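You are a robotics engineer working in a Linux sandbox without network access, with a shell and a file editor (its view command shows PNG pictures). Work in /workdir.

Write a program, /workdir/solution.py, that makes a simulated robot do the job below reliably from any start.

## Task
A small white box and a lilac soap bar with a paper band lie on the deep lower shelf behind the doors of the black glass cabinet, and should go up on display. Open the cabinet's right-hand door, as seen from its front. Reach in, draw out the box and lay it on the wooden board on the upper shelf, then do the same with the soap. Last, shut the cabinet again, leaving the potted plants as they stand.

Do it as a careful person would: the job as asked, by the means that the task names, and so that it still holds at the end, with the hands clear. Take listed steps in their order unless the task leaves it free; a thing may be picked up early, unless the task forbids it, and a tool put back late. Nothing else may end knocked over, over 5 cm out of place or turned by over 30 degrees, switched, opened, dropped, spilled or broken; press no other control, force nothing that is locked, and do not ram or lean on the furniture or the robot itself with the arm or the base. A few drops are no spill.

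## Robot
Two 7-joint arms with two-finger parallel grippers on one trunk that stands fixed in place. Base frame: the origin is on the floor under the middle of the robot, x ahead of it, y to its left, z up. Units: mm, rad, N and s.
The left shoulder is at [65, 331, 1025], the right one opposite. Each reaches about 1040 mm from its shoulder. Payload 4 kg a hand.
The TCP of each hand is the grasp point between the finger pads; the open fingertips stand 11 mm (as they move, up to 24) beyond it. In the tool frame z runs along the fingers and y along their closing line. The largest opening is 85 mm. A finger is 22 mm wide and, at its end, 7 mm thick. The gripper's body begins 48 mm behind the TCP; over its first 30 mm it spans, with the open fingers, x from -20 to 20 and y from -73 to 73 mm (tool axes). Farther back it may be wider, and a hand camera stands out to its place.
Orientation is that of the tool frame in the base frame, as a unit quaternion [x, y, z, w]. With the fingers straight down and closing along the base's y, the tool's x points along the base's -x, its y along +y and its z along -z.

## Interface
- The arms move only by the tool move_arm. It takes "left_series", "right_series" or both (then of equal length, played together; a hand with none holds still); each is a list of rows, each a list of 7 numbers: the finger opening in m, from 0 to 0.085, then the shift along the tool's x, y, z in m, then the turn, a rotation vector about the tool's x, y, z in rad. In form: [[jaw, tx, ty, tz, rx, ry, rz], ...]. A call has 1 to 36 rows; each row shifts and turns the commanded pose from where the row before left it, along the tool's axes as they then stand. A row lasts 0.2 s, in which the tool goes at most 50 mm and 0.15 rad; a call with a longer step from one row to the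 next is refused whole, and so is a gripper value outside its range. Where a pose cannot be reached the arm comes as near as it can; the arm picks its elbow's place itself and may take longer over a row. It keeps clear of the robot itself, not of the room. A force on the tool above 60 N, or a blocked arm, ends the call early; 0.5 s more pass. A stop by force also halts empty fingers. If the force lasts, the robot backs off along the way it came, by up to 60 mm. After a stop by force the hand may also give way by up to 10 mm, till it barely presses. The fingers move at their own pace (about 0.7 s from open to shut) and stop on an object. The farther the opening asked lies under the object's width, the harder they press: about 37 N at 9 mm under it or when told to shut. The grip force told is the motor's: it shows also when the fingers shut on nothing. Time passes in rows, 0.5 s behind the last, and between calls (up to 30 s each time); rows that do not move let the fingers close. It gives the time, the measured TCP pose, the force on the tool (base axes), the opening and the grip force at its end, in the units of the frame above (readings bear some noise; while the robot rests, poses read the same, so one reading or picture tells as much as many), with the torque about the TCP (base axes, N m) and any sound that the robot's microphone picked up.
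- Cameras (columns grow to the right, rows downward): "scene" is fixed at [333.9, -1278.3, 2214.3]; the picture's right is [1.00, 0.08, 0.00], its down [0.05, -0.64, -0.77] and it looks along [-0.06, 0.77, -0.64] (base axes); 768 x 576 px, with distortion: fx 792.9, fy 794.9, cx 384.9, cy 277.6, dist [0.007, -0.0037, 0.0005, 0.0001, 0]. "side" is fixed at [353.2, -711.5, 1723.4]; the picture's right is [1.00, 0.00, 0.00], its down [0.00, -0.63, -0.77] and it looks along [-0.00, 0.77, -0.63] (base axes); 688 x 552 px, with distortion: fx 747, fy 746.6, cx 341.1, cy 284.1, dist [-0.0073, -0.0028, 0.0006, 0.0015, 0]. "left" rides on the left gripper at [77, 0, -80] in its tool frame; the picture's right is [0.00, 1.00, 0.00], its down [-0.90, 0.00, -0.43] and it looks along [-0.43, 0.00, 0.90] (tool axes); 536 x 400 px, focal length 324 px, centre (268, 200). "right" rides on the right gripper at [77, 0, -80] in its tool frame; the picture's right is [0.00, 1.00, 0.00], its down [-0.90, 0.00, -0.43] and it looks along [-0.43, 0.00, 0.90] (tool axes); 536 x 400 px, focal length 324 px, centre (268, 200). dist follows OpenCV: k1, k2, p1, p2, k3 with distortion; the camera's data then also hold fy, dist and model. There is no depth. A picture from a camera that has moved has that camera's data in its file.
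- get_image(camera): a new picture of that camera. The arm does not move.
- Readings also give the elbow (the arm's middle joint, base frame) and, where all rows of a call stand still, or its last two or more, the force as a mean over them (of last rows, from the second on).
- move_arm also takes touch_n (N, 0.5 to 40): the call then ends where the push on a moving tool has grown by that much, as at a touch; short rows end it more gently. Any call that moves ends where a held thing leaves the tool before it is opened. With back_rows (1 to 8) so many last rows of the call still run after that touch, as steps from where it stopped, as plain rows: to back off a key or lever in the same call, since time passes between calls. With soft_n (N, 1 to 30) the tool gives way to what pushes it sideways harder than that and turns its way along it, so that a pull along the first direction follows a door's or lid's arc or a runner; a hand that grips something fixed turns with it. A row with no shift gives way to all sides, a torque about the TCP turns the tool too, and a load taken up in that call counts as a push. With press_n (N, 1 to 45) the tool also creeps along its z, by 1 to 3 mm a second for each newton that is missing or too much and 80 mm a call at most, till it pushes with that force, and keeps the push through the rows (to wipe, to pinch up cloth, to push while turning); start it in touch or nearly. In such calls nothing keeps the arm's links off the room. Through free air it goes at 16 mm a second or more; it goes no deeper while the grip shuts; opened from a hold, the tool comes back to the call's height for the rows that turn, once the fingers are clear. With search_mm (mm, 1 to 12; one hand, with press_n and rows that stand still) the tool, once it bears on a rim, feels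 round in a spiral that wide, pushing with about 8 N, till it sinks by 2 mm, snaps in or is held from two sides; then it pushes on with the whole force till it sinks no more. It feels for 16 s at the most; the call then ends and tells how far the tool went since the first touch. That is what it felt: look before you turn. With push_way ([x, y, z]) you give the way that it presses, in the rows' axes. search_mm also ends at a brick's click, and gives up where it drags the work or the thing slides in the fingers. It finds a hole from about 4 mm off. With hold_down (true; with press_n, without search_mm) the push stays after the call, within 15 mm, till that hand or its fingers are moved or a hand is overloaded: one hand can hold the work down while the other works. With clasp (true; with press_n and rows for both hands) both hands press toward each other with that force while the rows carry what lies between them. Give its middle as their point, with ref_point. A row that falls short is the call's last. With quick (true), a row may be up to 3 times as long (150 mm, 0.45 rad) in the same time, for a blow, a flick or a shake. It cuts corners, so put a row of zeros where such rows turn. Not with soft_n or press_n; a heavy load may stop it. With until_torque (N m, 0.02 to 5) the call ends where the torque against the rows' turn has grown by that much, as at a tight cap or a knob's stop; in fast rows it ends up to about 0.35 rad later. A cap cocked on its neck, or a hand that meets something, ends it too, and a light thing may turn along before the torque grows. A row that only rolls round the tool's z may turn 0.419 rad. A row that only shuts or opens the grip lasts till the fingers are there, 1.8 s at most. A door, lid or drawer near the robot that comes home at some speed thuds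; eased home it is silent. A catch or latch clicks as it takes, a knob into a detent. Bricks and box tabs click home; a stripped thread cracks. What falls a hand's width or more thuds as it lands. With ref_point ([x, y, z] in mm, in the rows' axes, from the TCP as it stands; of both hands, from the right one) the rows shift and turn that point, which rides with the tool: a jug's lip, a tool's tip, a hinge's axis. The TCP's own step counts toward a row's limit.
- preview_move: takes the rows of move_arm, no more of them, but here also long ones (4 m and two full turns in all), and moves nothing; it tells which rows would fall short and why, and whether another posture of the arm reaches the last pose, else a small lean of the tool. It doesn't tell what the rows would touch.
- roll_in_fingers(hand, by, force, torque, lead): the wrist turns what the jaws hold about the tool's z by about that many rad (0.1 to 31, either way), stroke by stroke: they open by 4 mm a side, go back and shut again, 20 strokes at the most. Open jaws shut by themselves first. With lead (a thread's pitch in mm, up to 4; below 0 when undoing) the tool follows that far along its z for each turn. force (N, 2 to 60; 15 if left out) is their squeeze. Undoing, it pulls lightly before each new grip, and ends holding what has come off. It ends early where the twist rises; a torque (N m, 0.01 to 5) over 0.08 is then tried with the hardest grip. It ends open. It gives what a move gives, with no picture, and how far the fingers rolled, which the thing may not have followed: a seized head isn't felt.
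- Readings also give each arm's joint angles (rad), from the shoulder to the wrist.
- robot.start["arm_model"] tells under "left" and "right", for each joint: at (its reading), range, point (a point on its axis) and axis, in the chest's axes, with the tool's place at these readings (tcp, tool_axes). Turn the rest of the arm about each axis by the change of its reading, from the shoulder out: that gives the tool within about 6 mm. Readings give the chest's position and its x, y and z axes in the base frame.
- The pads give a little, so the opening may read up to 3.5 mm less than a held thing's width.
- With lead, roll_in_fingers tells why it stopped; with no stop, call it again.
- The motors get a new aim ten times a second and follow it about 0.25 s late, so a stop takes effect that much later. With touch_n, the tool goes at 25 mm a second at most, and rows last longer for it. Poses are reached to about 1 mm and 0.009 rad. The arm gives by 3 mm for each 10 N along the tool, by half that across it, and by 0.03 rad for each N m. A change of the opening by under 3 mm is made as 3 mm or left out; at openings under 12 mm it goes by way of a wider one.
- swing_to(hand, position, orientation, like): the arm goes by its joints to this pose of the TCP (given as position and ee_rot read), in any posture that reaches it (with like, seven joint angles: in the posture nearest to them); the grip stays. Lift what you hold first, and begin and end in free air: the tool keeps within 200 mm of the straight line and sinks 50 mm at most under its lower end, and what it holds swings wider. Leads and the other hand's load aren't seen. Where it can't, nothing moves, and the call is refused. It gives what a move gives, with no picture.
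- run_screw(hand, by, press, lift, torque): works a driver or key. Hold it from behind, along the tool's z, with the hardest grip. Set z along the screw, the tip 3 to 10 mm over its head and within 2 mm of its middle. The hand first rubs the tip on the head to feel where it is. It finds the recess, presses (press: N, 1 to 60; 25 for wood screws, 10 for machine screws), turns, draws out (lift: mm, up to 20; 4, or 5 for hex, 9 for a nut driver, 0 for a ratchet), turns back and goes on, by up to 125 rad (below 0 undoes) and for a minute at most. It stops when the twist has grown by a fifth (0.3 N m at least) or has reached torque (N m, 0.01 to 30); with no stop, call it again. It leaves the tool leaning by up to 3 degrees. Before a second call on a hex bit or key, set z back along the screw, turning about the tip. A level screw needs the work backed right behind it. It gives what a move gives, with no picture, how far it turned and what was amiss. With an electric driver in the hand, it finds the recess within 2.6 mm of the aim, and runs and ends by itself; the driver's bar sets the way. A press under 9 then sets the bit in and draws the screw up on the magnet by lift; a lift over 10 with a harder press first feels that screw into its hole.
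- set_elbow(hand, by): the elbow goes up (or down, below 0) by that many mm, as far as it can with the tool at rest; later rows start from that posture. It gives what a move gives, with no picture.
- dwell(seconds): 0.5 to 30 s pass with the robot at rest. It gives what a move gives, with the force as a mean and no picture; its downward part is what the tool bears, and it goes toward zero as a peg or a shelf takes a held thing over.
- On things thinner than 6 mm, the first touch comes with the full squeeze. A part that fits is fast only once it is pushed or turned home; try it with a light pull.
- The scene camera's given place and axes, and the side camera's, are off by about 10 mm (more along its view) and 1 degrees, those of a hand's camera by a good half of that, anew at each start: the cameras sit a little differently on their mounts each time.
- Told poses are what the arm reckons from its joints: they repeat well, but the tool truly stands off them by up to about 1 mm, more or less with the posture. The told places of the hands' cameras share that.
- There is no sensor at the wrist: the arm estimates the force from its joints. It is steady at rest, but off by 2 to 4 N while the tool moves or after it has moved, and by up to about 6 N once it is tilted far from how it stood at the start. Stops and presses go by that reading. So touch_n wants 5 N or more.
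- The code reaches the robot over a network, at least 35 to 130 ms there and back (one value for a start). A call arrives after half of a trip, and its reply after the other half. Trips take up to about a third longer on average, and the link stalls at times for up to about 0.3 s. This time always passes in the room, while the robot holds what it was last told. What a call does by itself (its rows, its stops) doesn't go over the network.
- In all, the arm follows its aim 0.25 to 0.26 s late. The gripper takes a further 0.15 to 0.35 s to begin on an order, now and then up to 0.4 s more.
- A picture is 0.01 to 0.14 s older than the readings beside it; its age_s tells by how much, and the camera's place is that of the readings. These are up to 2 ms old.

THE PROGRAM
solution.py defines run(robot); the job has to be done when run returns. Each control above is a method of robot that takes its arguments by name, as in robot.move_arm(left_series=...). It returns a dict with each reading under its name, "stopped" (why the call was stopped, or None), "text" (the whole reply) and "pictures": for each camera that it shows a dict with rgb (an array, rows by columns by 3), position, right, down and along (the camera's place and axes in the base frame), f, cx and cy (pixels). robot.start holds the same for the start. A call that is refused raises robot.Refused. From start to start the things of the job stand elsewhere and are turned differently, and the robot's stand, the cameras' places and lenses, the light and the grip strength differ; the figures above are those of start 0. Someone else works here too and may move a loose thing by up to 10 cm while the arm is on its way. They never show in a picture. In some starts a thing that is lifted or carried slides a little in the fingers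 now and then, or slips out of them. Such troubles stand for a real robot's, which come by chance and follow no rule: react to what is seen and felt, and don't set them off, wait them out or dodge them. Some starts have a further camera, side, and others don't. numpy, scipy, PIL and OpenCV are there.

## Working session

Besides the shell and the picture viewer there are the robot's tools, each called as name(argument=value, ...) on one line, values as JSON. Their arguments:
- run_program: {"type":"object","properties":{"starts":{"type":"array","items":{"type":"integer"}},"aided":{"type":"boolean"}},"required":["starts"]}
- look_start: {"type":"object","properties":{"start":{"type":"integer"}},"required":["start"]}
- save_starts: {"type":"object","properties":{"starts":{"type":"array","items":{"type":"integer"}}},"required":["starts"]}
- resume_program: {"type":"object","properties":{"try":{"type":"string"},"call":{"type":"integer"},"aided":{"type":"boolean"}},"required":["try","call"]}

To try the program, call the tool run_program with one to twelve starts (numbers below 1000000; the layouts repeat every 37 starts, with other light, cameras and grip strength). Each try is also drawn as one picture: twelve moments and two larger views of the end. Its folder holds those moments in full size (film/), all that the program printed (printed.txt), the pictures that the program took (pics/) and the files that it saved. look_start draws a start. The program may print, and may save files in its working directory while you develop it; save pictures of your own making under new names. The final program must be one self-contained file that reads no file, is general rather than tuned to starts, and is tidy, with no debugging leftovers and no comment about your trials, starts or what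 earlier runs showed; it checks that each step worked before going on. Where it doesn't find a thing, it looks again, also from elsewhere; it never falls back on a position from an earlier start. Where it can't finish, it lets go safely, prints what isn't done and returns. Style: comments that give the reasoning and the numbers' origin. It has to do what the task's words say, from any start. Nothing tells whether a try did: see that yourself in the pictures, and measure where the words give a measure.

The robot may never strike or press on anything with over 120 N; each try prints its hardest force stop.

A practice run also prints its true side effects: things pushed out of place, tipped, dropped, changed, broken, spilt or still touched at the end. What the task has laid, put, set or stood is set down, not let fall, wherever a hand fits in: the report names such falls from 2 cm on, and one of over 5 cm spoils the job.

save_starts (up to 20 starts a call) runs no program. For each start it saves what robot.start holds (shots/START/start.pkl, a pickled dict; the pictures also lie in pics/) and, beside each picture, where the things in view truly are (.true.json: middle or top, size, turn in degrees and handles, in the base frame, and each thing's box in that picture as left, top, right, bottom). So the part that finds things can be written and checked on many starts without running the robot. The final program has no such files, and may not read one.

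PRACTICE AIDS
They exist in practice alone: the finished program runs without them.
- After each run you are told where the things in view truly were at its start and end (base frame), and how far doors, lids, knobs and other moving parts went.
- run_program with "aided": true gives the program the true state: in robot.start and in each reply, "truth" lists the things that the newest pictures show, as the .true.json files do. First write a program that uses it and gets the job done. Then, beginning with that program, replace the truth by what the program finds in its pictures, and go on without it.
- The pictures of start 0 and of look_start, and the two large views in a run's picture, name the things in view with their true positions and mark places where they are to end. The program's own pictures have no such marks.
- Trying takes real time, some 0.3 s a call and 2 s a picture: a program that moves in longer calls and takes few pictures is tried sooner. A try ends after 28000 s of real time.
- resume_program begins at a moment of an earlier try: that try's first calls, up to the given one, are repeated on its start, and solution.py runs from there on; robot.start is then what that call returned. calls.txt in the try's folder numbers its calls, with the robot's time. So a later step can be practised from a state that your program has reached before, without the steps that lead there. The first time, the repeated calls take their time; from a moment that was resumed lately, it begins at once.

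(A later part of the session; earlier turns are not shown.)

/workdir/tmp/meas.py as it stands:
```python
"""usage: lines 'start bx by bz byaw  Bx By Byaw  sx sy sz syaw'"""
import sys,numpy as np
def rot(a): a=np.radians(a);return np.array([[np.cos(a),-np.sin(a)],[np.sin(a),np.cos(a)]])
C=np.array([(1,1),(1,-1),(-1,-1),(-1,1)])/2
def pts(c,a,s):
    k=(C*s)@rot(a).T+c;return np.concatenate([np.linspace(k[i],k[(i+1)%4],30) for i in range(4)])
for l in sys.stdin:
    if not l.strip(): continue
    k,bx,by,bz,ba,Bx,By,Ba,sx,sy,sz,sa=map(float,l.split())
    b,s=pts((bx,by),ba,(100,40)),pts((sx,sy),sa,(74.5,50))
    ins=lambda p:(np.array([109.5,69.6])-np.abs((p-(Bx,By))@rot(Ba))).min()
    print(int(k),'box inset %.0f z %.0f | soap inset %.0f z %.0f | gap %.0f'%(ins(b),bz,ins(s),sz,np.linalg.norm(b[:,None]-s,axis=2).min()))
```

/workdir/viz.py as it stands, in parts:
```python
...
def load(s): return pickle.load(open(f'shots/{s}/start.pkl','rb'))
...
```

View /workdir/runs/041_start132/film.png

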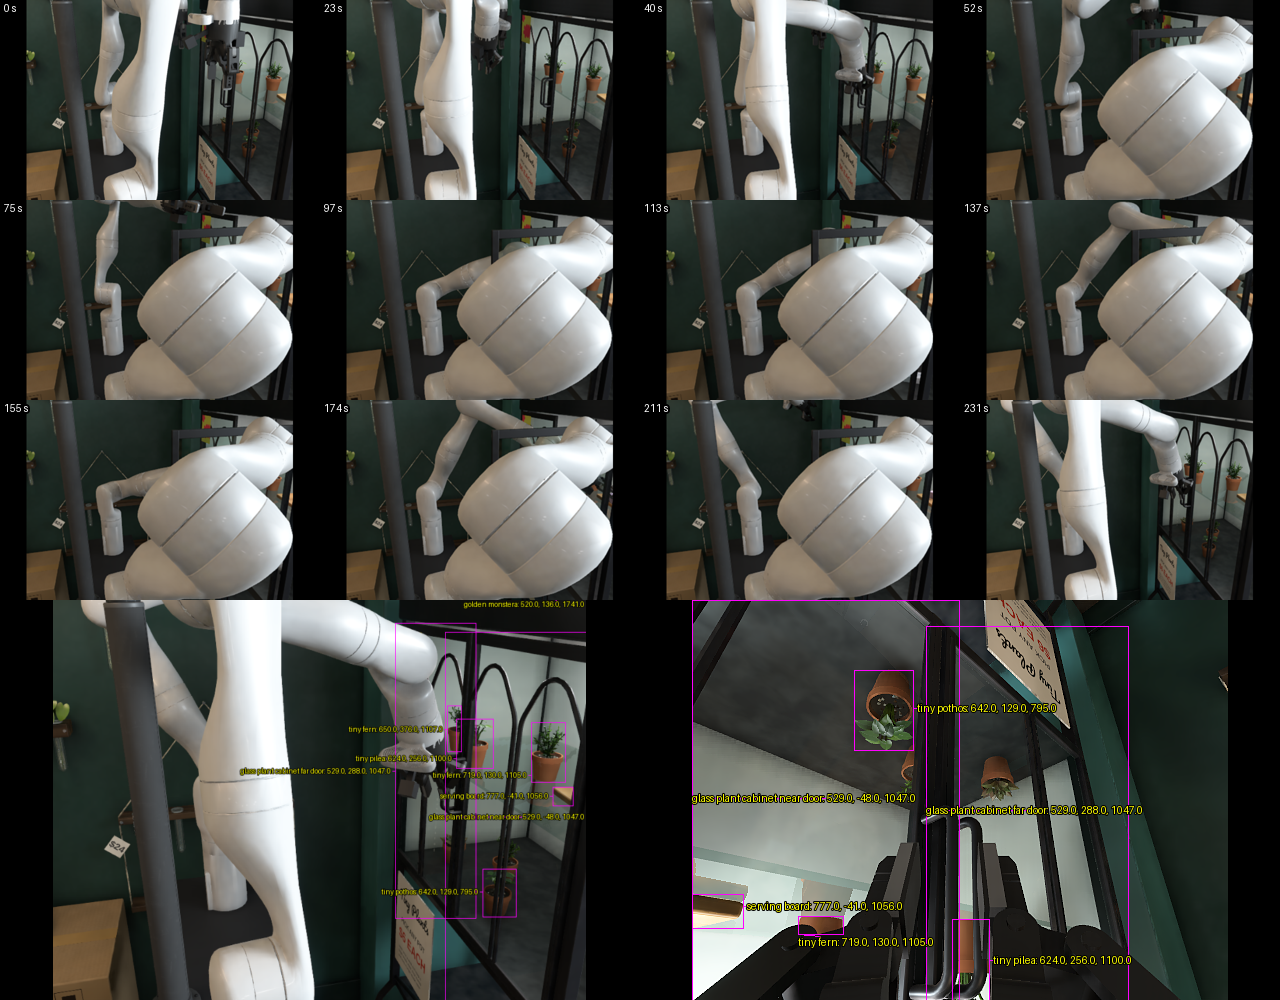

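run_program(starts=[138,139,140,141,142,143,144,145,146,147,148,149])

```text
start 138: the program ran to its end; ended at 218 s after 88 calls; force stops 0; side effects: none; picture: runs/042_start138/film.png
truly, at the start (base frame, mm): glass plant cabinet near door middle [549.0, 199.0, 1047.0], turned to 0.0 degrees (shut 0.0, open 105.0); tape refill box middle [703.0, 401.0, 756.0], turned 177.0 degrees; serving board middle [716.0, 363.0, 1056.0], turned 72.0 degrees; lavender soap middle [794.0, 329.0, 756.0], turned 118.0 degrees; glass plant cabinet far door middle [312.0, 436.0, 1047.0], turned to 0.0 degrees (shut 0.0, open 105.0); tiny pilea middle [429.0, 508.0, 1100.0], turned 0.0 degrees; tiny fern middle [586.0, 486.0, 1105.0], turned 2.0 degrees; tiny fern middle [363.0, 612.0, 1107.0], turned -155.0 degrees; tiny pothos middle [532.0, 432.0, 795.0], turned 96.0 degrees
truly, at the end (base frame, mm): glass plant cabinet near door middle [549.0, 199.0, 1047.0], turned to 0.0 degrees (shut 0.0, open 105.0); tape refill box middle [703.0, 413.0, 1076.0], turned -123.0 degrees; serving board middle [716.0, 363.0, 1056.0], turned 72.0 degrees; lavender soap middle [699.0, 307.0, 1076.0], turned 144.0 degrees; glass plant cabinet far door middle [312.0, 436.0, 1047.0], turned to 0.0 degrees (shut 0.0, open 105.0); tiny pilea middle [429.0, 508.0, 1100.0], turned 0.0 degrees; tiny fern middle [586.0, 486.0, 1105.0], turned 2.0 degrees; tiny pothos middle [532.0, 432.0, 795.0], turned 96.0 degrees
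truly, parts that move: glass plant cabinet near door turns from 0 (shut) to 105 (open) degrees: 0 at the start, 0 to 90.2 on the way, 0 at the end; glass plant cabinet far door turns from 0 (shut) to 105 (open) degrees: 0 at the start, 0 to 0 on the way, 0 at the end
Done: box and soap lie on the board, and the door is shut.

start 139: the program ran to its end; ended at 188 s after 86 calls; force stops 0; side effects: none; picture: runs/042_start139/film.png
truly, at the start (base frame, mm): glass plant cabinet near door middle [549.0, 128.0, 1047.0], turned to 0.0 degrees (shut 0.0, open 105.0); tape refill box middle [683.0, 329.0, 756.0], turned 7.0 degrees; serving board middle [658.0, 208.0, 1056.0], turned 29.0 degrees; lavender soap middle [796.0, 260.0, 756.0], turned -122.0 degrees; tiny pothos middle [545.0, 373.0, 795.0], turned 96.0 degrees; stool middle [840.0, -263.0, 223.0], turned 55.0 degrees
truly, at the end (base frame, mm): glass plant cabinet near door middle [549.0, 128.0, 1047.0], turned to -0.0 degrees (shut 0.0, open 105.0); tape refill box middle [688.0, 175.0, 1076.0], turned 29.0 degrees; serving board middle [658.0, 208.0, 1056.0], turned 29.0 degrees; lavender soap middle [622.0, 221.0, 1076.0], turned -152.0 degrees; glass plant cabinet far door middle [312.0, 365.0, 1047.0], turned to 0.0 degrees (shut 0.0, open 105.0); tiny pilea middle [441.0, 450.0, 1100.0], turned 0.0 degrees; tiny fern middle [598.0, 428.0, 1105.0], turned 3.0 degrees; tiny pothos middle [545.0, 373.0, 795.0], turned 96.0 degrees
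truly, parts that move: glass plant cabinet near door turns from 0 (shut) to 105 (open) degrees: 0 at the start, 0 to 90.1 on the way, -0 at the end; glass plant cabinet far door turns from 0 (shut) to 105 (open) degrees: 0 at the start, 0 to 0 on the way, 0 at the end
Done: box and soap lie on the board, and the door is shut.

start 140: the program ran to its end; ended at 214 s after 86 calls; force stops 0; side effects: none; picture: runs/042_start140/film.png
truly, at the start (base frame, mm): glass plant cabinet near door middle [549.0, 128.0, 1047.0], turned to 0.0 degrees (shut 0.0, open 105.0); tape refill box middle [718.0, 372.0, 756.0], turned 112.0 degrees; serving board middle [694.0, 203.0, 1056.0], turned 107.0 degrees; lavender soap middle [813.0, 311.0, 756.0], turned 149.0 degrees; glass plant cabinet far door middle [312.0, 365.0, 1047.0], turned to 0.0 degrees (shut 0.0, open 105.0); tiny pilea middle [421.0, 430.0, 1100.0], turned 0.0 degrees; tiny fern middle [578.0, 408.0, 1105.0], turned 2.0 degrees; tiny fern middle [355.0, 533.0, 1107.0], turned -155.0 degrees
truly, at the end (base frame, mm): glass plant cabinet near door middle [549.0, 128.0, 1047.0], turned to -0.0 degrees (shut 0.0, open 105.0); tape refill box middle [681.0, 255.0, 1076.0], turned 24.0 degrees; serving board middle [694.0, 203.0, 1056.0], turned 107.0 degrees; lavender soap middle [695.0, 154.0, 1076.0], turned 114.0 degrees; glass plant cabinet far door middle [312.0, 365.0, 1047.0], turned to 0.0 degrees (shut 0.0, open 105.0); tiny pilea middle [421.0, 430.0, 1100.0], turned 0.0 degrees; tiny fern middle [578.0, 408.0, 1105.0], turned 2.0 degrees; tiny pothos middle [525.0, 353.0, 795.0], turned 96.0 degrees
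truly, parts that move: glass plant cabinet near door turns from 0 (shut) to 105 (open) degrees: 0 at the start, 0 to 90.2 on the way, -0 at the end; glass plant cabinet far door turns from 0 (shut) to 105 (open) degrees: 0 at the start, 0 to 0 on the way, 0 at the end
Done: box and soap lie on the board, and the door is shut.

start 141: the program ran to its end; ended at 194 s after 94 calls; force stops 0; side effects: none; picture: runs/042_start141/film.png
truly, at the start (base frame, mm): glass plant cabinet near door middle [549.0, 128.0, 1047.0], turned to 0.0 degrees (shut 0.0, open 105.0); tape refill box middle [709.0, 356.0, 756.0], turned 45.0 degrees; serving board middle [720.0, 263.0, 1056.0], turned 59.0 degrees; lavender soap middle [793.0, 296.0, 756.0], turned 99.0 degrees; tiny pothos middle [526.0, 355.0, 795.0], turned 96.0 degrees; stool middle [840.0, -263.0, 223.0], turned 55.0 degrees
truly, at the end (base frame, mm): glass plant cabinet near door middle [549.0, 128.0, 1047.0], turned to -0.0 degrees (shut 0.0, open 105.0); tape refill box middle [713.0, 319.0, 1076.0], turned 58.0 degrees; serving board middle [720.0, 263.0, 1056.0], turned 59.0 degrees; lavender soap middle [695.0, 202.0, 1076.0], turned 141.0 degrees; glass plant cabinet far door middle [312.0, 365.0, 1047.0], turned to 0.0 degrees (shut 0.0, open 105.0); tiny pilea middle [422.0, 431.0, 1100.0], turned 0.0 degrees; tiny fern middle [580.0, 409.0, 1105.0], turned 2.0 degrees; tiny pothos middle [526.0, 355.0, 795.0], turned 96.0 degrees
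truly, parts that move: glass plant cabinet near door turns from 0 (shut) to 105 (open) degrees: 0 at the start, 0 to 90.6 on the way, -0 at the end; glass plant cabinet far door turns from 0 (shut) to 105 (open) degrees: 0 at the start, 0 to 0 on the way, 0 at the end
Done: box and soap lie on the board, and the door is shut.

start 142: the program ran to its end; ended at 224 s after 92 calls; force stops 0; side effects: none; picture: runs/042_start142/film.png
truly, at the start (base frame, mm): glass plant cabinet near door middle [579.0, -98.0, 1047.0], turned to 0.0 degrees (shut 0.0, open 105.0); tape refill box middle [850.0, -50.0, 756.0], turned 0.0 degrees; serving board middle [838.0, -139.0, 1056.0], turned -68.0 degrees; lavender soap middle [828.0, -135.0, 756.0], turned 127.0 degrees; glass plant cabinet far door middle [579.0, 238.0, 1047.0], turned to 0.0 degrees (shut 0.0, open 105.0); tiny pilea middle [700.0, 206.0, 1100.0], turned -45.0 degrees; tiny fern middle [795.0, 80.0, 1105.0], turned -43.0 degrees
truly, at the end (base frame, mm): glass plant cabinet near door middle [579.0, -98.0, 1047.0], turned to -0.0 degrees (shut 0.0, open 105.0); tape refill box middle [846.0, -183.0, 1076.0], turned -23.0 degrees; serving board middle [838.0, -139.0, 1056.0], turned -68.0 degrees; lavender soap middle [813.0, -91.0, 1076.0], turned 168.0 degrees; glass plant cabinet far door middle [579.0, 238.0, 1047.0], turned to 0.0 degrees (shut 0.0, open 105.0); tiny fern middle [726.0, 326.0, 1107.0], turned 160.0 degrees; tiny pilea middle [700.0, 206.0, 1100.0], turned -45.0 degrees; tiny fern middle [795.0, 80.0, 1105.0], turned -43.0 degrees; tiny pothos middle [719.0, 79.0, 795.0], turned 51.0 degrees
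truly, parts that move: glass plant cabinet near door turns from 0 (shut) to 105 (open) degrees: 0 at the start, 0 to 100.3 on the way, -0 at the end; glass plant cabinet far door turns from 0 (shut) to 105 (open) degrees: 0 at the start, 0 to 0 on the way, 0 at the end
Done: box and soap lie on the board, and the door is shut.

start 143: the program ran to its end; ended at 160 s after 77 calls; force stops 0; side effects: none; picture: runs/042_start143/film.png
truly, at the start (base frame, mm): glass plant cabinet near door middle [549.0, 199.0, 1047.0], turned to 0.0 degrees (shut 0.0, open 105.0); tape refill box middle [694.0, 411.0, 756.0], turned 45.0 degrees; serving board middle [767.0, 314.0, 1056.0], turned -125.0 degrees; lavender soap middle [772.0, 351.0, 756.0], turned 142.0 degrees; glass plant cabinet far door middle [312.0, 436.0, 1047.0], turned to 0.0 degrees (shut 0.0, open 105.0); tiny pilea middle [406.0, 486.0, 1100.0], turned 0.0 degrees; tiny fern middle [564.0, 464.0, 1105.0], turned 2.0 degrees
truly, at the end (base frame, mm): glass plant cabinet near door middle [549.0, 199.0, 1047.0], turned to 0.0 degrees (shut 0.0, open 105.0); tape refill box middle [809.0, 339.0, 1076.0], turned 39.0 degrees; serving board middle [767.0, 314.0, 1056.0], turned -125.0 degrees; lavender soap middle [739.0, 280.0, 1076.0], turned 124.0 degrees; glass plant cabinet far door middle [312.0, 436.0, 1047.0], turned to 0.0 degrees (shut 0.0, open 105.0); tiny pilea middle [406.0, 486.0, 1100.0], turned 0.0 degrees; tiny fern middle [564.0, 464.0, 1105.0], turned 2.0 degrees; tiny pothos middle [510.0, 409.0, 795.0], turned 96.0 degrees
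truly, parts that move: glass plant cabinet near door turns from 0 (shut) to 105 (open) degrees: 0 at the start, 0 to 90 on the way, 0 at the end; glass plant cabinet far door turns from 0 (shut) to 105 (open) degrees: 0 at the start, 0 to 0 on the way, 0 at the end
Done: box and soap lie on the board, and the door is shut.

start 144: the program ran to its end; ended at 221 s after 99 calls; force stops 0; side effects: none; picture: runs/042_start144/film.png
truly, at the start (base frame, mm): glass plant cabinet near door middle [549.0, 128.0, 1047.0], turned to 0.0 degrees (shut 0.0, open 105.0); tape refill box middle [692.0, 367.0, 756.0], turned 120.0 degrees; serving board middle [697.0, 234.0, 1056.0], turned 144.0 degrees; lavender soap middle [764.0, 259.0, 756.0], turned -152.0 degrees; tiny pothos middle [522.0, 350.0, 795.0], turned 96.0 degrees; stool middle [840.0, -263.0, 223.0], turned 55.0 degrees
truly, at the end (base frame, mm): glass plant cabinet near door middle [549.0, 128.0, 1047.0], turned to -0.0 degrees (shut 0.0, open 105.0); tape refill box middle [652.0, 263.0, 1076.0], turned 53.0 degrees; serving board middle [697.0, 234.0, 1056.0], turned 144.0 degrees; lavender soap middle [736.0, 217.0, 1076.0], turned -135.0 degrees; glass plant cabinet far door middle [312.0, 365.0, 1047.0], turned to 0.0 degrees (shut 0.0, open 105.0); tiny pilea middle [418.0, 427.0, 1100.0], turned 0.0 degrees; tiny fern middle [576.0, 405.0, 1105.0], turned 2.0 degrees; tiny pothos middle [522.0, 350.0, 795.0], turned 96.0 degrees
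truly, parts that move: glass plant cabinet near door turns from 0 (shut) to 105 (open) degrees: 0 at the start, 0 to 90.4 on the way, -0 at the end; glass plant cabinet far door turns from 0 (shut) to 105 (open) degrees: 0 at the start, 0 to 0 on the way, 0 at the end
Done: box and soap lie on the board, and the door is shut.

start 145: the program ran to its end; ended at 267 s after 120 calls; force stops 0; side effects: none; picture: runs/042_start145/film.png
truly, at the start (base frame, mm): glass plant cabinet near door middle [529.0, -248.0, 1047.0], turned to 0.0 degrees (shut 0.0, open 105.0); tape refill box middle [823.0, -201.0, 756.0], turned -110.0 degrees; serving board middle [768.0, -259.0, 1056.0], turned 154.0 degrees; lavender soap middle [793.0, -328.0, 756.0], turned -15.0 degrees; glass plant cabinet far door middle [529.0, 88.0, 1047.0], turned to 0.0 degrees (shut 0.0, open 105.0); tiny pilea middle [613.0, 56.0, 1100.0], turned -45.0 degrees; tiny fern middle [708.0, -70.0, 1105.0], turned -43.0 degrees; tiny fern middle [640.0, 176.0, 1107.0], turned 160.0 degrees
truly, at the end (base frame, mm): glass plant cabinet near door middle [529.0, -248.0, 1047.0], turned to -0.0 degrees (shut 0.0, open 105.0); tape refill box middle [814.0, -259.0, 1076.0], turned 163.0 degrees; serving board middle [768.0, -259.0, 1056.0], turned 154.0 degrees; lavender soap middle [716.0, -246.0, 1076.0], turned -12.0 degrees; glass plant cabinet far door middle [529.0, 88.0, 1047.0], turned to 0.0 degrees (shut 0.0, open 105.0); tiny fern middle [640.0, 176.0, 1107.0], turned 160.0 degrees; tiny pilea middle [613.0, 56.0, 1100.0], turned -45.0 degrees; tiny fern middle [708.0, -70.0, 1105.0], turned -43.0 degrees; tiny pothos middle [632.0, -71.0, 795.0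], turned 51.0 degrees
truly, parts that move: glass plant cabinet near door turns from 0 (shut) to 105 (open) degrees: 0 at the start, 0 to 85.5 on the way, -0 at the end; glass plant cabinet far door turns from 0 (shut) to 105 (open) degrees: 0 at the start, 0 to 0 on the way, 0 at the end
Done: box and soap lie on the board, and the door is shut.

start 146: the program ran to its end; ended at 224 s after 95 calls; force stops 0; side effects: none; picture: runs/042_start146/film.png
truly, at the start (base frame, mm): glass plant cabinet near door middle [579.0, -98.0, 1047.0], turned to 0.0 degrees (shut 0.0, open 105.0); tape refill box middle [874.0, -53.0, 756.0], turned -27.0 degrees; serving board middle [835.0, -147.0, 1056.0], turned -95.0 degrees; lavender soap middle [872.0, -168.0, 756.0], turned -4.0 degrees; glass plant cabinet far door middle [579.0, 238.0, 1047.0], turned to 0.0 degrees (shut 0.0, open 105.0); tiny pilea middle [703.0, 206.0, 1100.0], turned -45.0 degrees; tiny fern middle [798.0, 80.0, 1105.0], turned -43.0 degrees
truly, at the end (base frame, mm): glass plant cabinet near door middle [579.0, -98.0, 1047.0], turned to -0.0 degrees (shut 0.0, open 105.0); tape refill box middle [840.0, -108.0, 1076.0], turned -17.0 degrees; serving board middle [835.0, -147.0, 1056.0], turned -95.0 degrees; lavender soap middle [818.0, -185.0, 1076.0], turned -7.0 degrees; glass plant cabinet far door middle [579.0, 238.0, 1047.0], turned to 0.0 degrees (shut 0.0, open 105.0); tiny pilea middle [703.0, 206.0, 1100.0], turned -45.0 degrees; tiny fern middle [798.0, 80.0, 1105.0], turned -43.0 degrees; tiny fern middle [729.0, 326.0, 1107.0], turned 160.0 degrees; tiny pothos middle [722.0, 79.0, 795.0], turned 51.0 degrees
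truly, parts that move: glass plant cabinet near door turns from 0 (shut) to 105 (open) degrees: 0 at the start, 0 to 100.2 on the way, -0 at the end; glass plant cabinet far door turns from 0 (shut) to 105 (open) degrees: 0 at the start, 0 to 0 on the way, 0 at the end
Done: box and soap lie on the board, and the door is shut.

start 147: the program ran to its end; ended at 208 s after 87 calls; force stops 0; side effects: none; picture: runs/042_start147/film.png
truly, at the start (base frame, mm): glass plant cabinet near door middle [429.0, -248.0, 1047.0], turned to 0.0 degrees (shut 0.0, open 105.0); tape refill box middle [716.0, -200.0, 756.0], turned 0.0 degrees; serving board middle [643.0, -222.0, 1056.0], turned 3.0 degrees; lavender soap middle [698.0, -283.0, 756.0], turned 43.0 degrees; tiny fern middle [592.0, 176.0, 1107.0], turned 160.0 degrees; glass plant cabinet far door middle [429.0, 88.0, 1047.0], turned to 0.0 degrees (shut 0.0, open 105.0); tiny pilea middle [566.0, 56.0, 1100.0], turned -45.0 degrees
truly, at the end (base frame, mm): glass plant cabinet near door middle [429.0, -248.0, 1047.0], turned to -0.0 degrees (shut 0.0, open 105.0); tape refill box middle [687.0, -216.0, 1076.0], turned -1.0 degrees; serving board middle [643.0, -222.0, 1056.0], turned 3.0 degrees; lavender soap middle [581.0, -229.0, 1076.0], turned 77.0 degrees; glass plant cabinet far door middle [429.0, 88.0, 1047.0], turned to 0.0 degrees (shut 0.0, open 105.0); tiny pilea middle [566.0, 56.0, 1100.0], turned -45.0 degrees; tiny fern middle [661.0, -70.0, 1105.0], turned -43.0 degrees; tiny pothos middle [585.0, -71.0, 795.0], turned 51.0 degrees
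truly, parts that move: glass plant cabinet near door turns from 0 (shut) to 105 (open) degrees: 0 at the start, 0 to 60.2 on the way, -0 at the end; glass plant cabinet far door turns from 0 (shut) to 105 (open) degrees: 0 at the start, 0 to 0 on the way, 0 at the end
Done: box and soap lie on the board, and the door is shut.

start 148: the program ran to its end; ended at 220 s after 87 calls; force stops 0; side effects: none; picture: runs/042_start148/film.png
truly, at the start (base frame, mm): glass plant cabinet near door middle [479.0, 2.0, 1047.0], turned to 0.0 degrees (shut 0.0, open 105.0); tape refill box middle [740.0, 34.0, 756.0], turned 128.0 degrees; serving board middle [732.0, -39.0, 1056.0], turned 128.0 degrees; lavender soap middle [754.0, -78.0, 756.0], turned 87.0 degrees; glass plant cabinet far door middle [479.0, 338.0, 1047.0], turned to 0.0 degrees (shut 0.0, open 105.0); tiny pilea middle [585.0, 306.0, 1100.0], turned -45.0 degrees; tiny fern middle [611.0, 426.0, 1107.0], turned 160.0 degrees; tiny fern middle [680.0, 180.0, 1105.0], turned -43.0 degrees
truly, at the end (base frame, mm): glass plant cabinet near door middle [479.0, 2.0, 1047.0], turned to -0.0 degrees (shut 0.0, open 105.0); tape refill box middle [750.0, -88.0, 1076.0], turned 165.0 degrees; serving board middle [732.0, -39.0, 1056.0], turned 128.0 degrees; lavender soap middle [691.0, -8.0, 1076.0], turned 88.0 degrees; glass plant cabinet far door middle [479.0, 338.0, 1047.0], turned to 0.0 degrees (shut 0.0, open 105.0); tiny pilea middle [585.0, 306.0, 1100.0], turned -45.0 degrees; tiny fern middle [680.0, 180.0, 1105.0], turned -43.0 degrees; tiny pothos middle [604.0, 179.0, 795.0], turned 51.0 degrees
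truly, parts that move: glass plant cabinet near door turns from 0 (shut) to 105 (open) degrees: 0 at the start, 0 to 90.3 on the way, -0 at the end; glass plant cabinet far door turns from 0 (shut) to 105 (open) degrees: 0 at the start, 0 to 0 on the way, 0 at the end
Done: box and soap lie on the board, and the door is shut.

start 149: the program ran to its end; ended at 168 s after 78 calls; force stops 0; side effects: none; picture: runs/042_start149/film.png
truly, at the start (base frame, mm): glass plant cabinet near door middle [549.0, 340.0, 1047.0], turned to 0.0 degrees (shut 0.0, open 105.0); tape refill box middle [721.0, 585.0, 756.0], turned -163.0 degrees; serving board middle [766.0, 504.0, 1056.0], turned 113.0 degrees; lavender soap middle [788.0, 483.0, 756.0], turned 116.0 degrees; glass plant cabinet far door middle [312.0, 577.0, 1047.0], turned to 0.0 degrees (shut 0.0, open 105.0); tiny pilea middle [454.0, 648.0, 1100.0], turned 0.0 degrees
truly, at the end (base frame, mm): glass plant cabinet near door middle [549.0, 340.0, 1047.0], turned to 0.0 degrees (shut 0.0, open 105.0); tape refill box middle [748.0, 543.0, 1076.0], turned -144.0 degrees; serving board middle [766.0, 504.0, 1056.0], turned 113.0 degrees; lavender soap middle [763.0, 445.0, 1076.0], turned 119.0 degrees; glass plant cabinet far door middle [312.0, 577.0, 1047.0], turned to 0.0 degrees (shut 0.0, open 105.0); tiny pilea middle [454.0, 648.0, 1100.0], turned 0.0 degrees; tiny fern middle [612.0, 626.0, 1105.0], turned 2.0 degrees; tiny pothos middle [558.0, 572.0, 795.0], turned 96.0 degrees
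truly, parts that move: glass plant cabinet near door turns from 0 (shut) to 105 (open) degrees: 0 at the start, 0 to 90.3 on the way, 0 at the end; glass plant cabinet far door turns from 0 (shut) to 105 (open) degrees: 0 at the start, 0 to 0 on the way, 0 at the end
Done: box and soap lie on the board, and the door is shut.
```

```bash
cd /workdir && cmp final.py solution.py && cmp solution.py runs/042_start149/solution.py && echo same; python3 tmp/meas.py <<'E'
138 703 413 1076 -123 716 363 72 699 307 1076 144
139 688 175 1076 29 658 208 29 622 221 1076 -152
140 681 255 1076 24 694 203 107 695 154 1076 114
141 713 319 1076 58 720 263 59 695 202 1076 141
142 846 -183 1076 -23 838 -139 -68 813 -91 1076 168
143 809 339 1076 39 767 314 -125 739 280 1076 124
144 652 263 1076 53 697 234 144 736 217 1076 -135
145 814 -259 1076 163 768 -259 154 716 -246 1076 -12
146 840 -108 1076 -17 835 -147 -95 818 -185 1076 -7
147 687 -216 1076 -1 643 -222 3 581 -229 1076 77
148 750 -88 1076 165 732 -39 128 691 -8 1076 88
149 748 543 1076 -144 766 504 113 763 445 1076 119
E
head -20 solution.py; echo ...; grep -n "print(\|open(\|truth\|pickle\|__import__\|traceback" solution.py; echo ...; grep -n -i "trial\|\btry\b\|tries\|earlier run\|start [0-9]\|layout\|debug\|practice\|TODO" solution.py; ls runs/042_start145/pics | grep png | tail -6
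```

```text
same
138 box inset 10 z 1076 | soap inset 16 z 1076 | gap 14
139 box inset 6 z 1076 | soap inset 15 z 1076 | gap 27
140 box inset 15 z 1076 | soap inset 22 z 1076 | gap 41
141 box inset 14 z 1076 | soap inset 14 z 1076 | gap 29
142 box inset 11 z 1076 | soap inset 14 z 1076 | gap 29
143 box inset 11 z 1076 | soap inset 22 z 1076 | gap 15
144 box inset 16 z 1076 | soap inset 20 z 1076 | gap 45
145 box inset 16 z 1076 | soap inset 15 z 1076 | gap 10
146 box inset 15 z 1076 | soap inset 18 z 1076 | gap 29
147 box inset 14 z 1076 | soap inset 13 z 1076 | gap 24
148 box inset 8 z 1076 | soap inset 13 z 1076 | gap 10
149 box inset 15 z 1076 | soap inset 15 z 1076 | gap 30
"""Put the box and the soap on display in the glass cabinet.

The right hand opens the right-hand door by its handle. The hand that reaches the shelves better then draws out the box and
lays it on the board, and after it the soap. Last, the right hand shuts the door.

The doorway is only 336 mm wide and the shelves are 300 mm apart, so the hand has to go in nearly level, and a thing that
lies askew can't be gripped as it lies: it is first slid round with the fingertips. Arm and hand are checked against a
model of the cabinet before each move, as the robot doesn't keep clear of the room by itself.

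The program knows the shapes of the furniture and of the things. Where they stand is taken from pictures every time: once
more just before each touch, and again after it. Lengths are in mm and angles in rad.
"""
from collections import namedtuple

import cv2
import numpy as np
from scipy.spatial.transform import Rotation


# ---- Geometry and the arm --------------------------------------------------------------------------------------------
...
766:    def in_the_open(self, eye, boxes):
1046:    shown = [fine.in_the_open(cameras_in(view, place[None])[0][0], OPAQUE) for view in views]
2133:            print("Given up:", reason)
2148:    print("Not done: " + "; ".join(missing) if missing else "Done: box and soap lie on the board, and the door is shut.")
...
721:    def entries(self, space, positions, axes, room):
746:        goals = [self.entries(work, positions[k], axes[k], room) for k in tried]
1534:        """What has fallen may lean on the board's edge or on the other thing: try places along the same line of sight."""
1818:                entries = self.entries(space, *self.in_base(d[kind + "_at"][k], d[kind + "_axes"][k]), self.leeway - 2)
1819:                if len(entries) < 2:
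1821:                way += self.way_cost * sweeps(entries, here).min() + 30 / len(entries)
2105:            try:
2128:        try:
109_right.png
118_right.png
124_right.png
127_right.png
135_right.png
147_right.png
```

```bash
cd /workdir && python3 - <<'E'
import glob,cv2,numpy as np,json
tiles=[]
for s in range(138,150):
    best=None
    for f in sorted(glob.glob(f'runs/042_start{s}/pics/*.png')):
        if not f.endswith(('left.png','right.png')) or '000_' in f: continue
        best=(best or [])+[f]
    f=[x for x in best if x.endswith('left.png')]
    f=f[-1] if f else best[-3]
    im=cv2.resize(cv2.imread(f),(335,250));cv2.putText(im,str(s),(5,20),0,.7,(0,255,255),2);tiles.append(im)
cv2.imwrite('tmp/ends042.png',np.vstack([np.hstack(tiles[i:i+4]) for i in (0,4,8)]))
E
```

```text
(no output)
```

View /workdir/tmp/ends042.png

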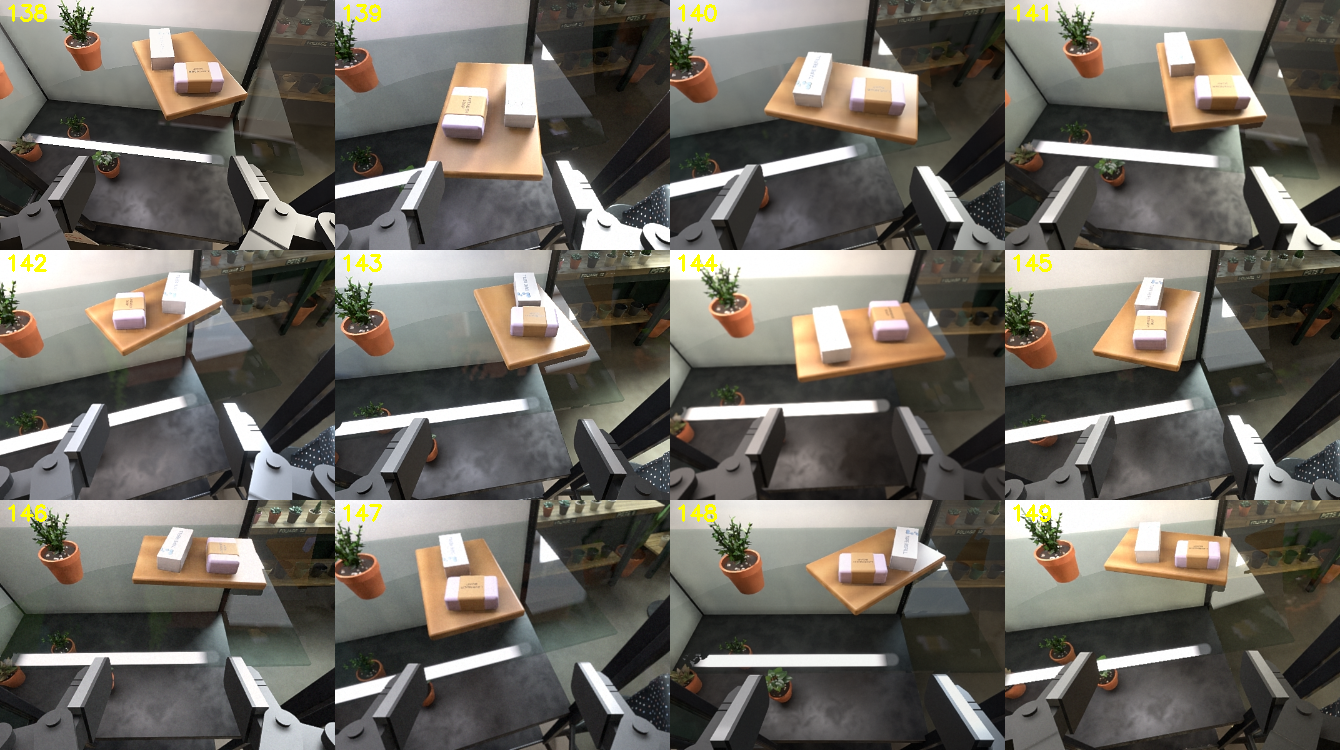

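```bash
cd /workdir && for d in runs/041_start* runs/042_start*; do echo $(basename $d) dwell at: $(grep dwell $d/calls.txt | awk '{print $2}') '| printed:' $(grep -c . $d/printed.txt); done
```

```text
041_start126 dwell at: 103.3 138.2 | printed: 1
041_start127 dwell at: 88.8 160.7 | printed: 1
041_start128 dwell at: 100.2 120.8 167.2 | printed: 1
041_start129 dwell at: 99.0 159.0 | printed: 1
041_start130 dwell at: 107.1 157.2 | printed: 1
041_start131 dwell at: 133.8 169.7 | printed: 1
041_start132 dwell at: 120.5 153.9 177.3 | printed: 1
041_start133 dwell at: 76.5 140.6 | printed: 1
041_start134 dwell at: 80.4 141.5 | printed: 1
041_start135 dwell at: 109.3 143.6 | printed: 1
041_start136 dwell at: 149.3 182.4 | printed: 1
041_start137 dwell at: 123.3 155.8 | printed: 1
042_start138 dwell at: 137.3 171.7 | printed: 1
042_start139 dwell at: 87.1 138.6 | printed: 1
042_start140 dwell at: 120.1 167.3 | printed: 1
042_start141 dwell at: 77.7 121.8 137.9 150.5 | printed: 1
042_start142 dwell at: 103.5 153.4 | printed: 1
042_start143 dwell at: 81.9 116.5 | printed: 1
042_start144 dwell at: 130.7 146.9 181.4 | printed: 1
042_start145 dwell at: 155.1 193.5 205.6 | printed: 1
042_start146 dwell at: 123.9 158.6 | printed: 1
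042_start147 dwell at: 81.8 138.3 | printed: 1
042_start148 dwell at: 114.2 172.3 | printed: 1
042_start149 dwell at: 87.1 122.3 124.2 | printed: 1
```

```bash
cd /workdir && python3 - <<'E'
import glob,cv2,numpy as np,json
rows=[]
for d,a,b in (('041_start128',100.2,120.8),('041_start132',153.9,177.3),('042_start141',121.8,137.9),('042_start141',137.9,150.5),('042_start144',130.7,146.9),('042_start145',193.5,205.6)):
    calls=[l.split() for l in open(f'runs/{d}/calls.txt')]
    gi=[c for c in calls if c[3]=='get_image']
    pics=[f for f in sorted(glob.glob(f'runs/{d}/pics/*.png')) if '/000_' not in f]
    assert len(gi)==len(pics),(len(gi),len(pics))
    T=[float(c[1]) for c in gi]
    idx=[i for i,t in enumerate(T) if a<t<b];idx=[idx[0]-1]+idx
    print(d,[(c[1],c[3][:4]) for c in calls if a<=float(c[1])<=b])
    tiles=[]
    for i in idx[:4]:
        im=cv2.resize(cv2.imread(pics[i]),(335,250));p=json.load(open(pics[i][:-3]+'json'))['position']
        print('   ',T[i],np.round(p))
        cv2.putText(im,f'{d[-3:]} t={T[i]:.0f} cam z={p[2]:.0f}',(5,20),0,.55,(0,255,255),2);tiles.append(im)
    rows.append(np.hstack(tiles+[np.zeros_like(tiles[0])]*(4-len(tiles))))
cv2.imwrite('tmp/regrips.png',np.vstack(rows))
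E
```

```text
041_start128 [('100.2', 'dwel'), ('101.5', 'move'), ('103.7', 'move'), ('108.5', 'move'), ('109.9', 'move'), ('110.0', 'get_'), ('112.8', 'move'), ('113.6', 'move'), ('113.7', 'get_'), ('117.5', 'move'), ('118.7', 'move'), ('119.7', 'move'), ('120.8', 'dwel')]
    93.9 [667.  -8. 897.]
    110.0 [ 695.  -54. 1226.]
    113.7 [ 652.  -50. 1219.]
041_start132 [('153.9', 'dwel'), ('155.1', 'move'), ('157.2', 'move'), ('162.3', 'move'), ('162.3', 'get_'), ('164.7', 'move'), ('166.0', 'move'), ('166.1', 'get_'), ('169.1', 'move'), ('169.9', 'move'), ('170.0', 'get_'), ('173.9', 'move'), ('175.1', 'move'), ('176.2', 'move'), ('177.3', 'dwel')]
    147.1 [ 691. -108.  898.]
    162.3 [ 649.  -48. 1228.]
    166.1 [ 679.  -52. 1228.]
    170.0 [ 629.  -24. 1218.]
042_start141 [('121.8', 'dwel'), ('123.0', 'move'), ('126.5', 'move'), ('127.7', 'move'), ('127.7', 'get_'), ('130.3', 'move'), ('131.1', 'move'), ('131.1', 'get_'), ('134.3', 'move'), ('135.5', 'move'), ('136.8', 'move'), ('137.9', 'dwel')]
    115.0 [717. 276. 898.]
    127.7 [640. 144. 944.]
    131.1 [640. 137. 899.]
042_start141 [('137.9', 'dwel'), ('139.4', 'move'), ('140.3', 'move'), ('140.4', 'get_'), ('143.1', 'move'), ('143.8', 'move'), ('143.9', 'get_'), ('147.1', 'move'), ('148.3', 'move'), ('149.4', 'move'), ('150.5', 'dwel')]
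    131.1 [640. 137. 899.]
    140.4 [670. 169. 895.]
    143.9 [638. 134. 898.]
042_start144 [('130.7', 'dwel'), ('131.9', 'move'), ('134.4', 'move'), ('136.2', 'move'), ('136.3', 'get_'), ('139.2', 'move'), ('140.0', 'move'), ('140.1', 'get_'), ('143.3', 'move'), ('144.7', 'move'), ('145.8', 'move'), ('146.9', 'dwel')]
    124.2 [578. 151. 898.]
    136.3 [594. 192. 943.]
    140.1 [569. 153. 899.]
042_start145 [('193.5', 'dwel'), ('194.8', 'move'), ('196.0', 'move'), ('196.0', 'get_'), ('198.2', 'move'), ('199.0', 'move'), ('199.1', 'get_'), ('202.3', 'move'), ('203.6', 'move'), ('204.6', 'move'), ('205.6', 'dwel')]
    186.8 [ 709. -304.  898.]
    196.0 [ 756. -320.  895.]
    199.1 [ 713. -309.  899.]
```

View /workdir/tmp/regrips.png

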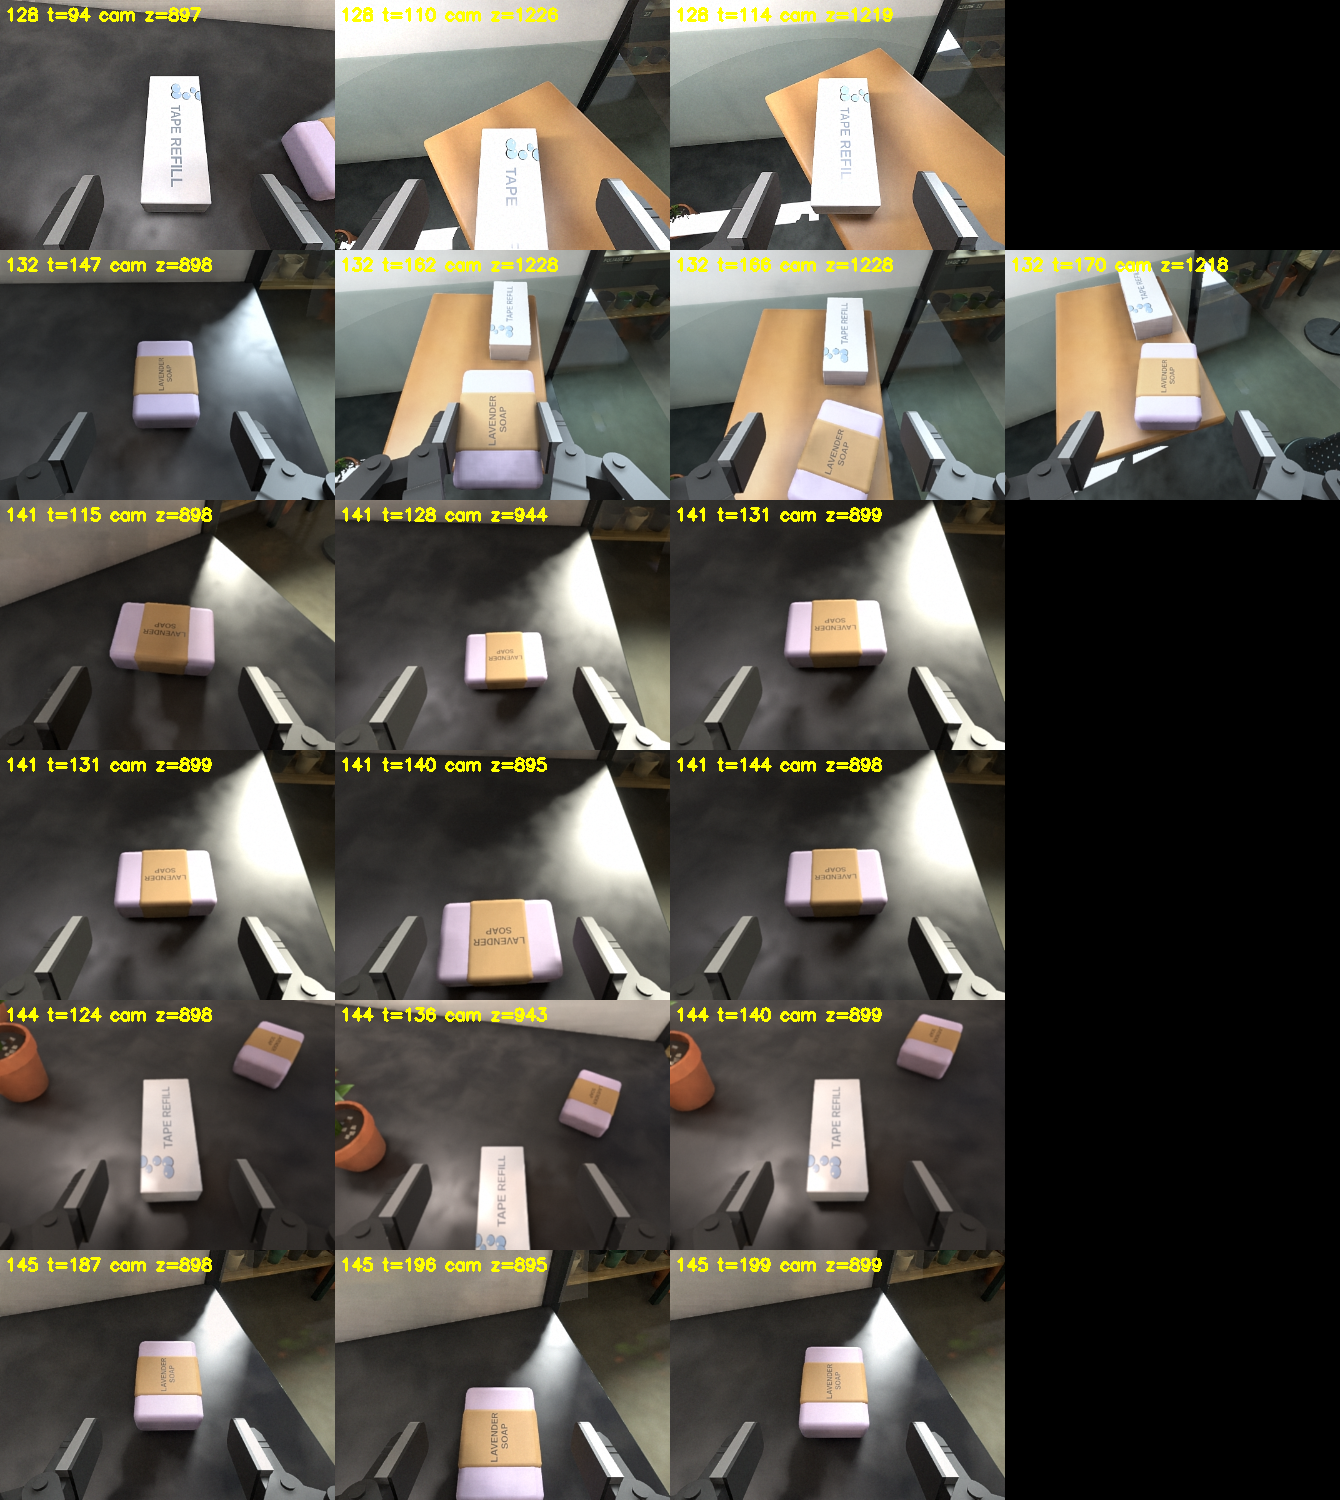

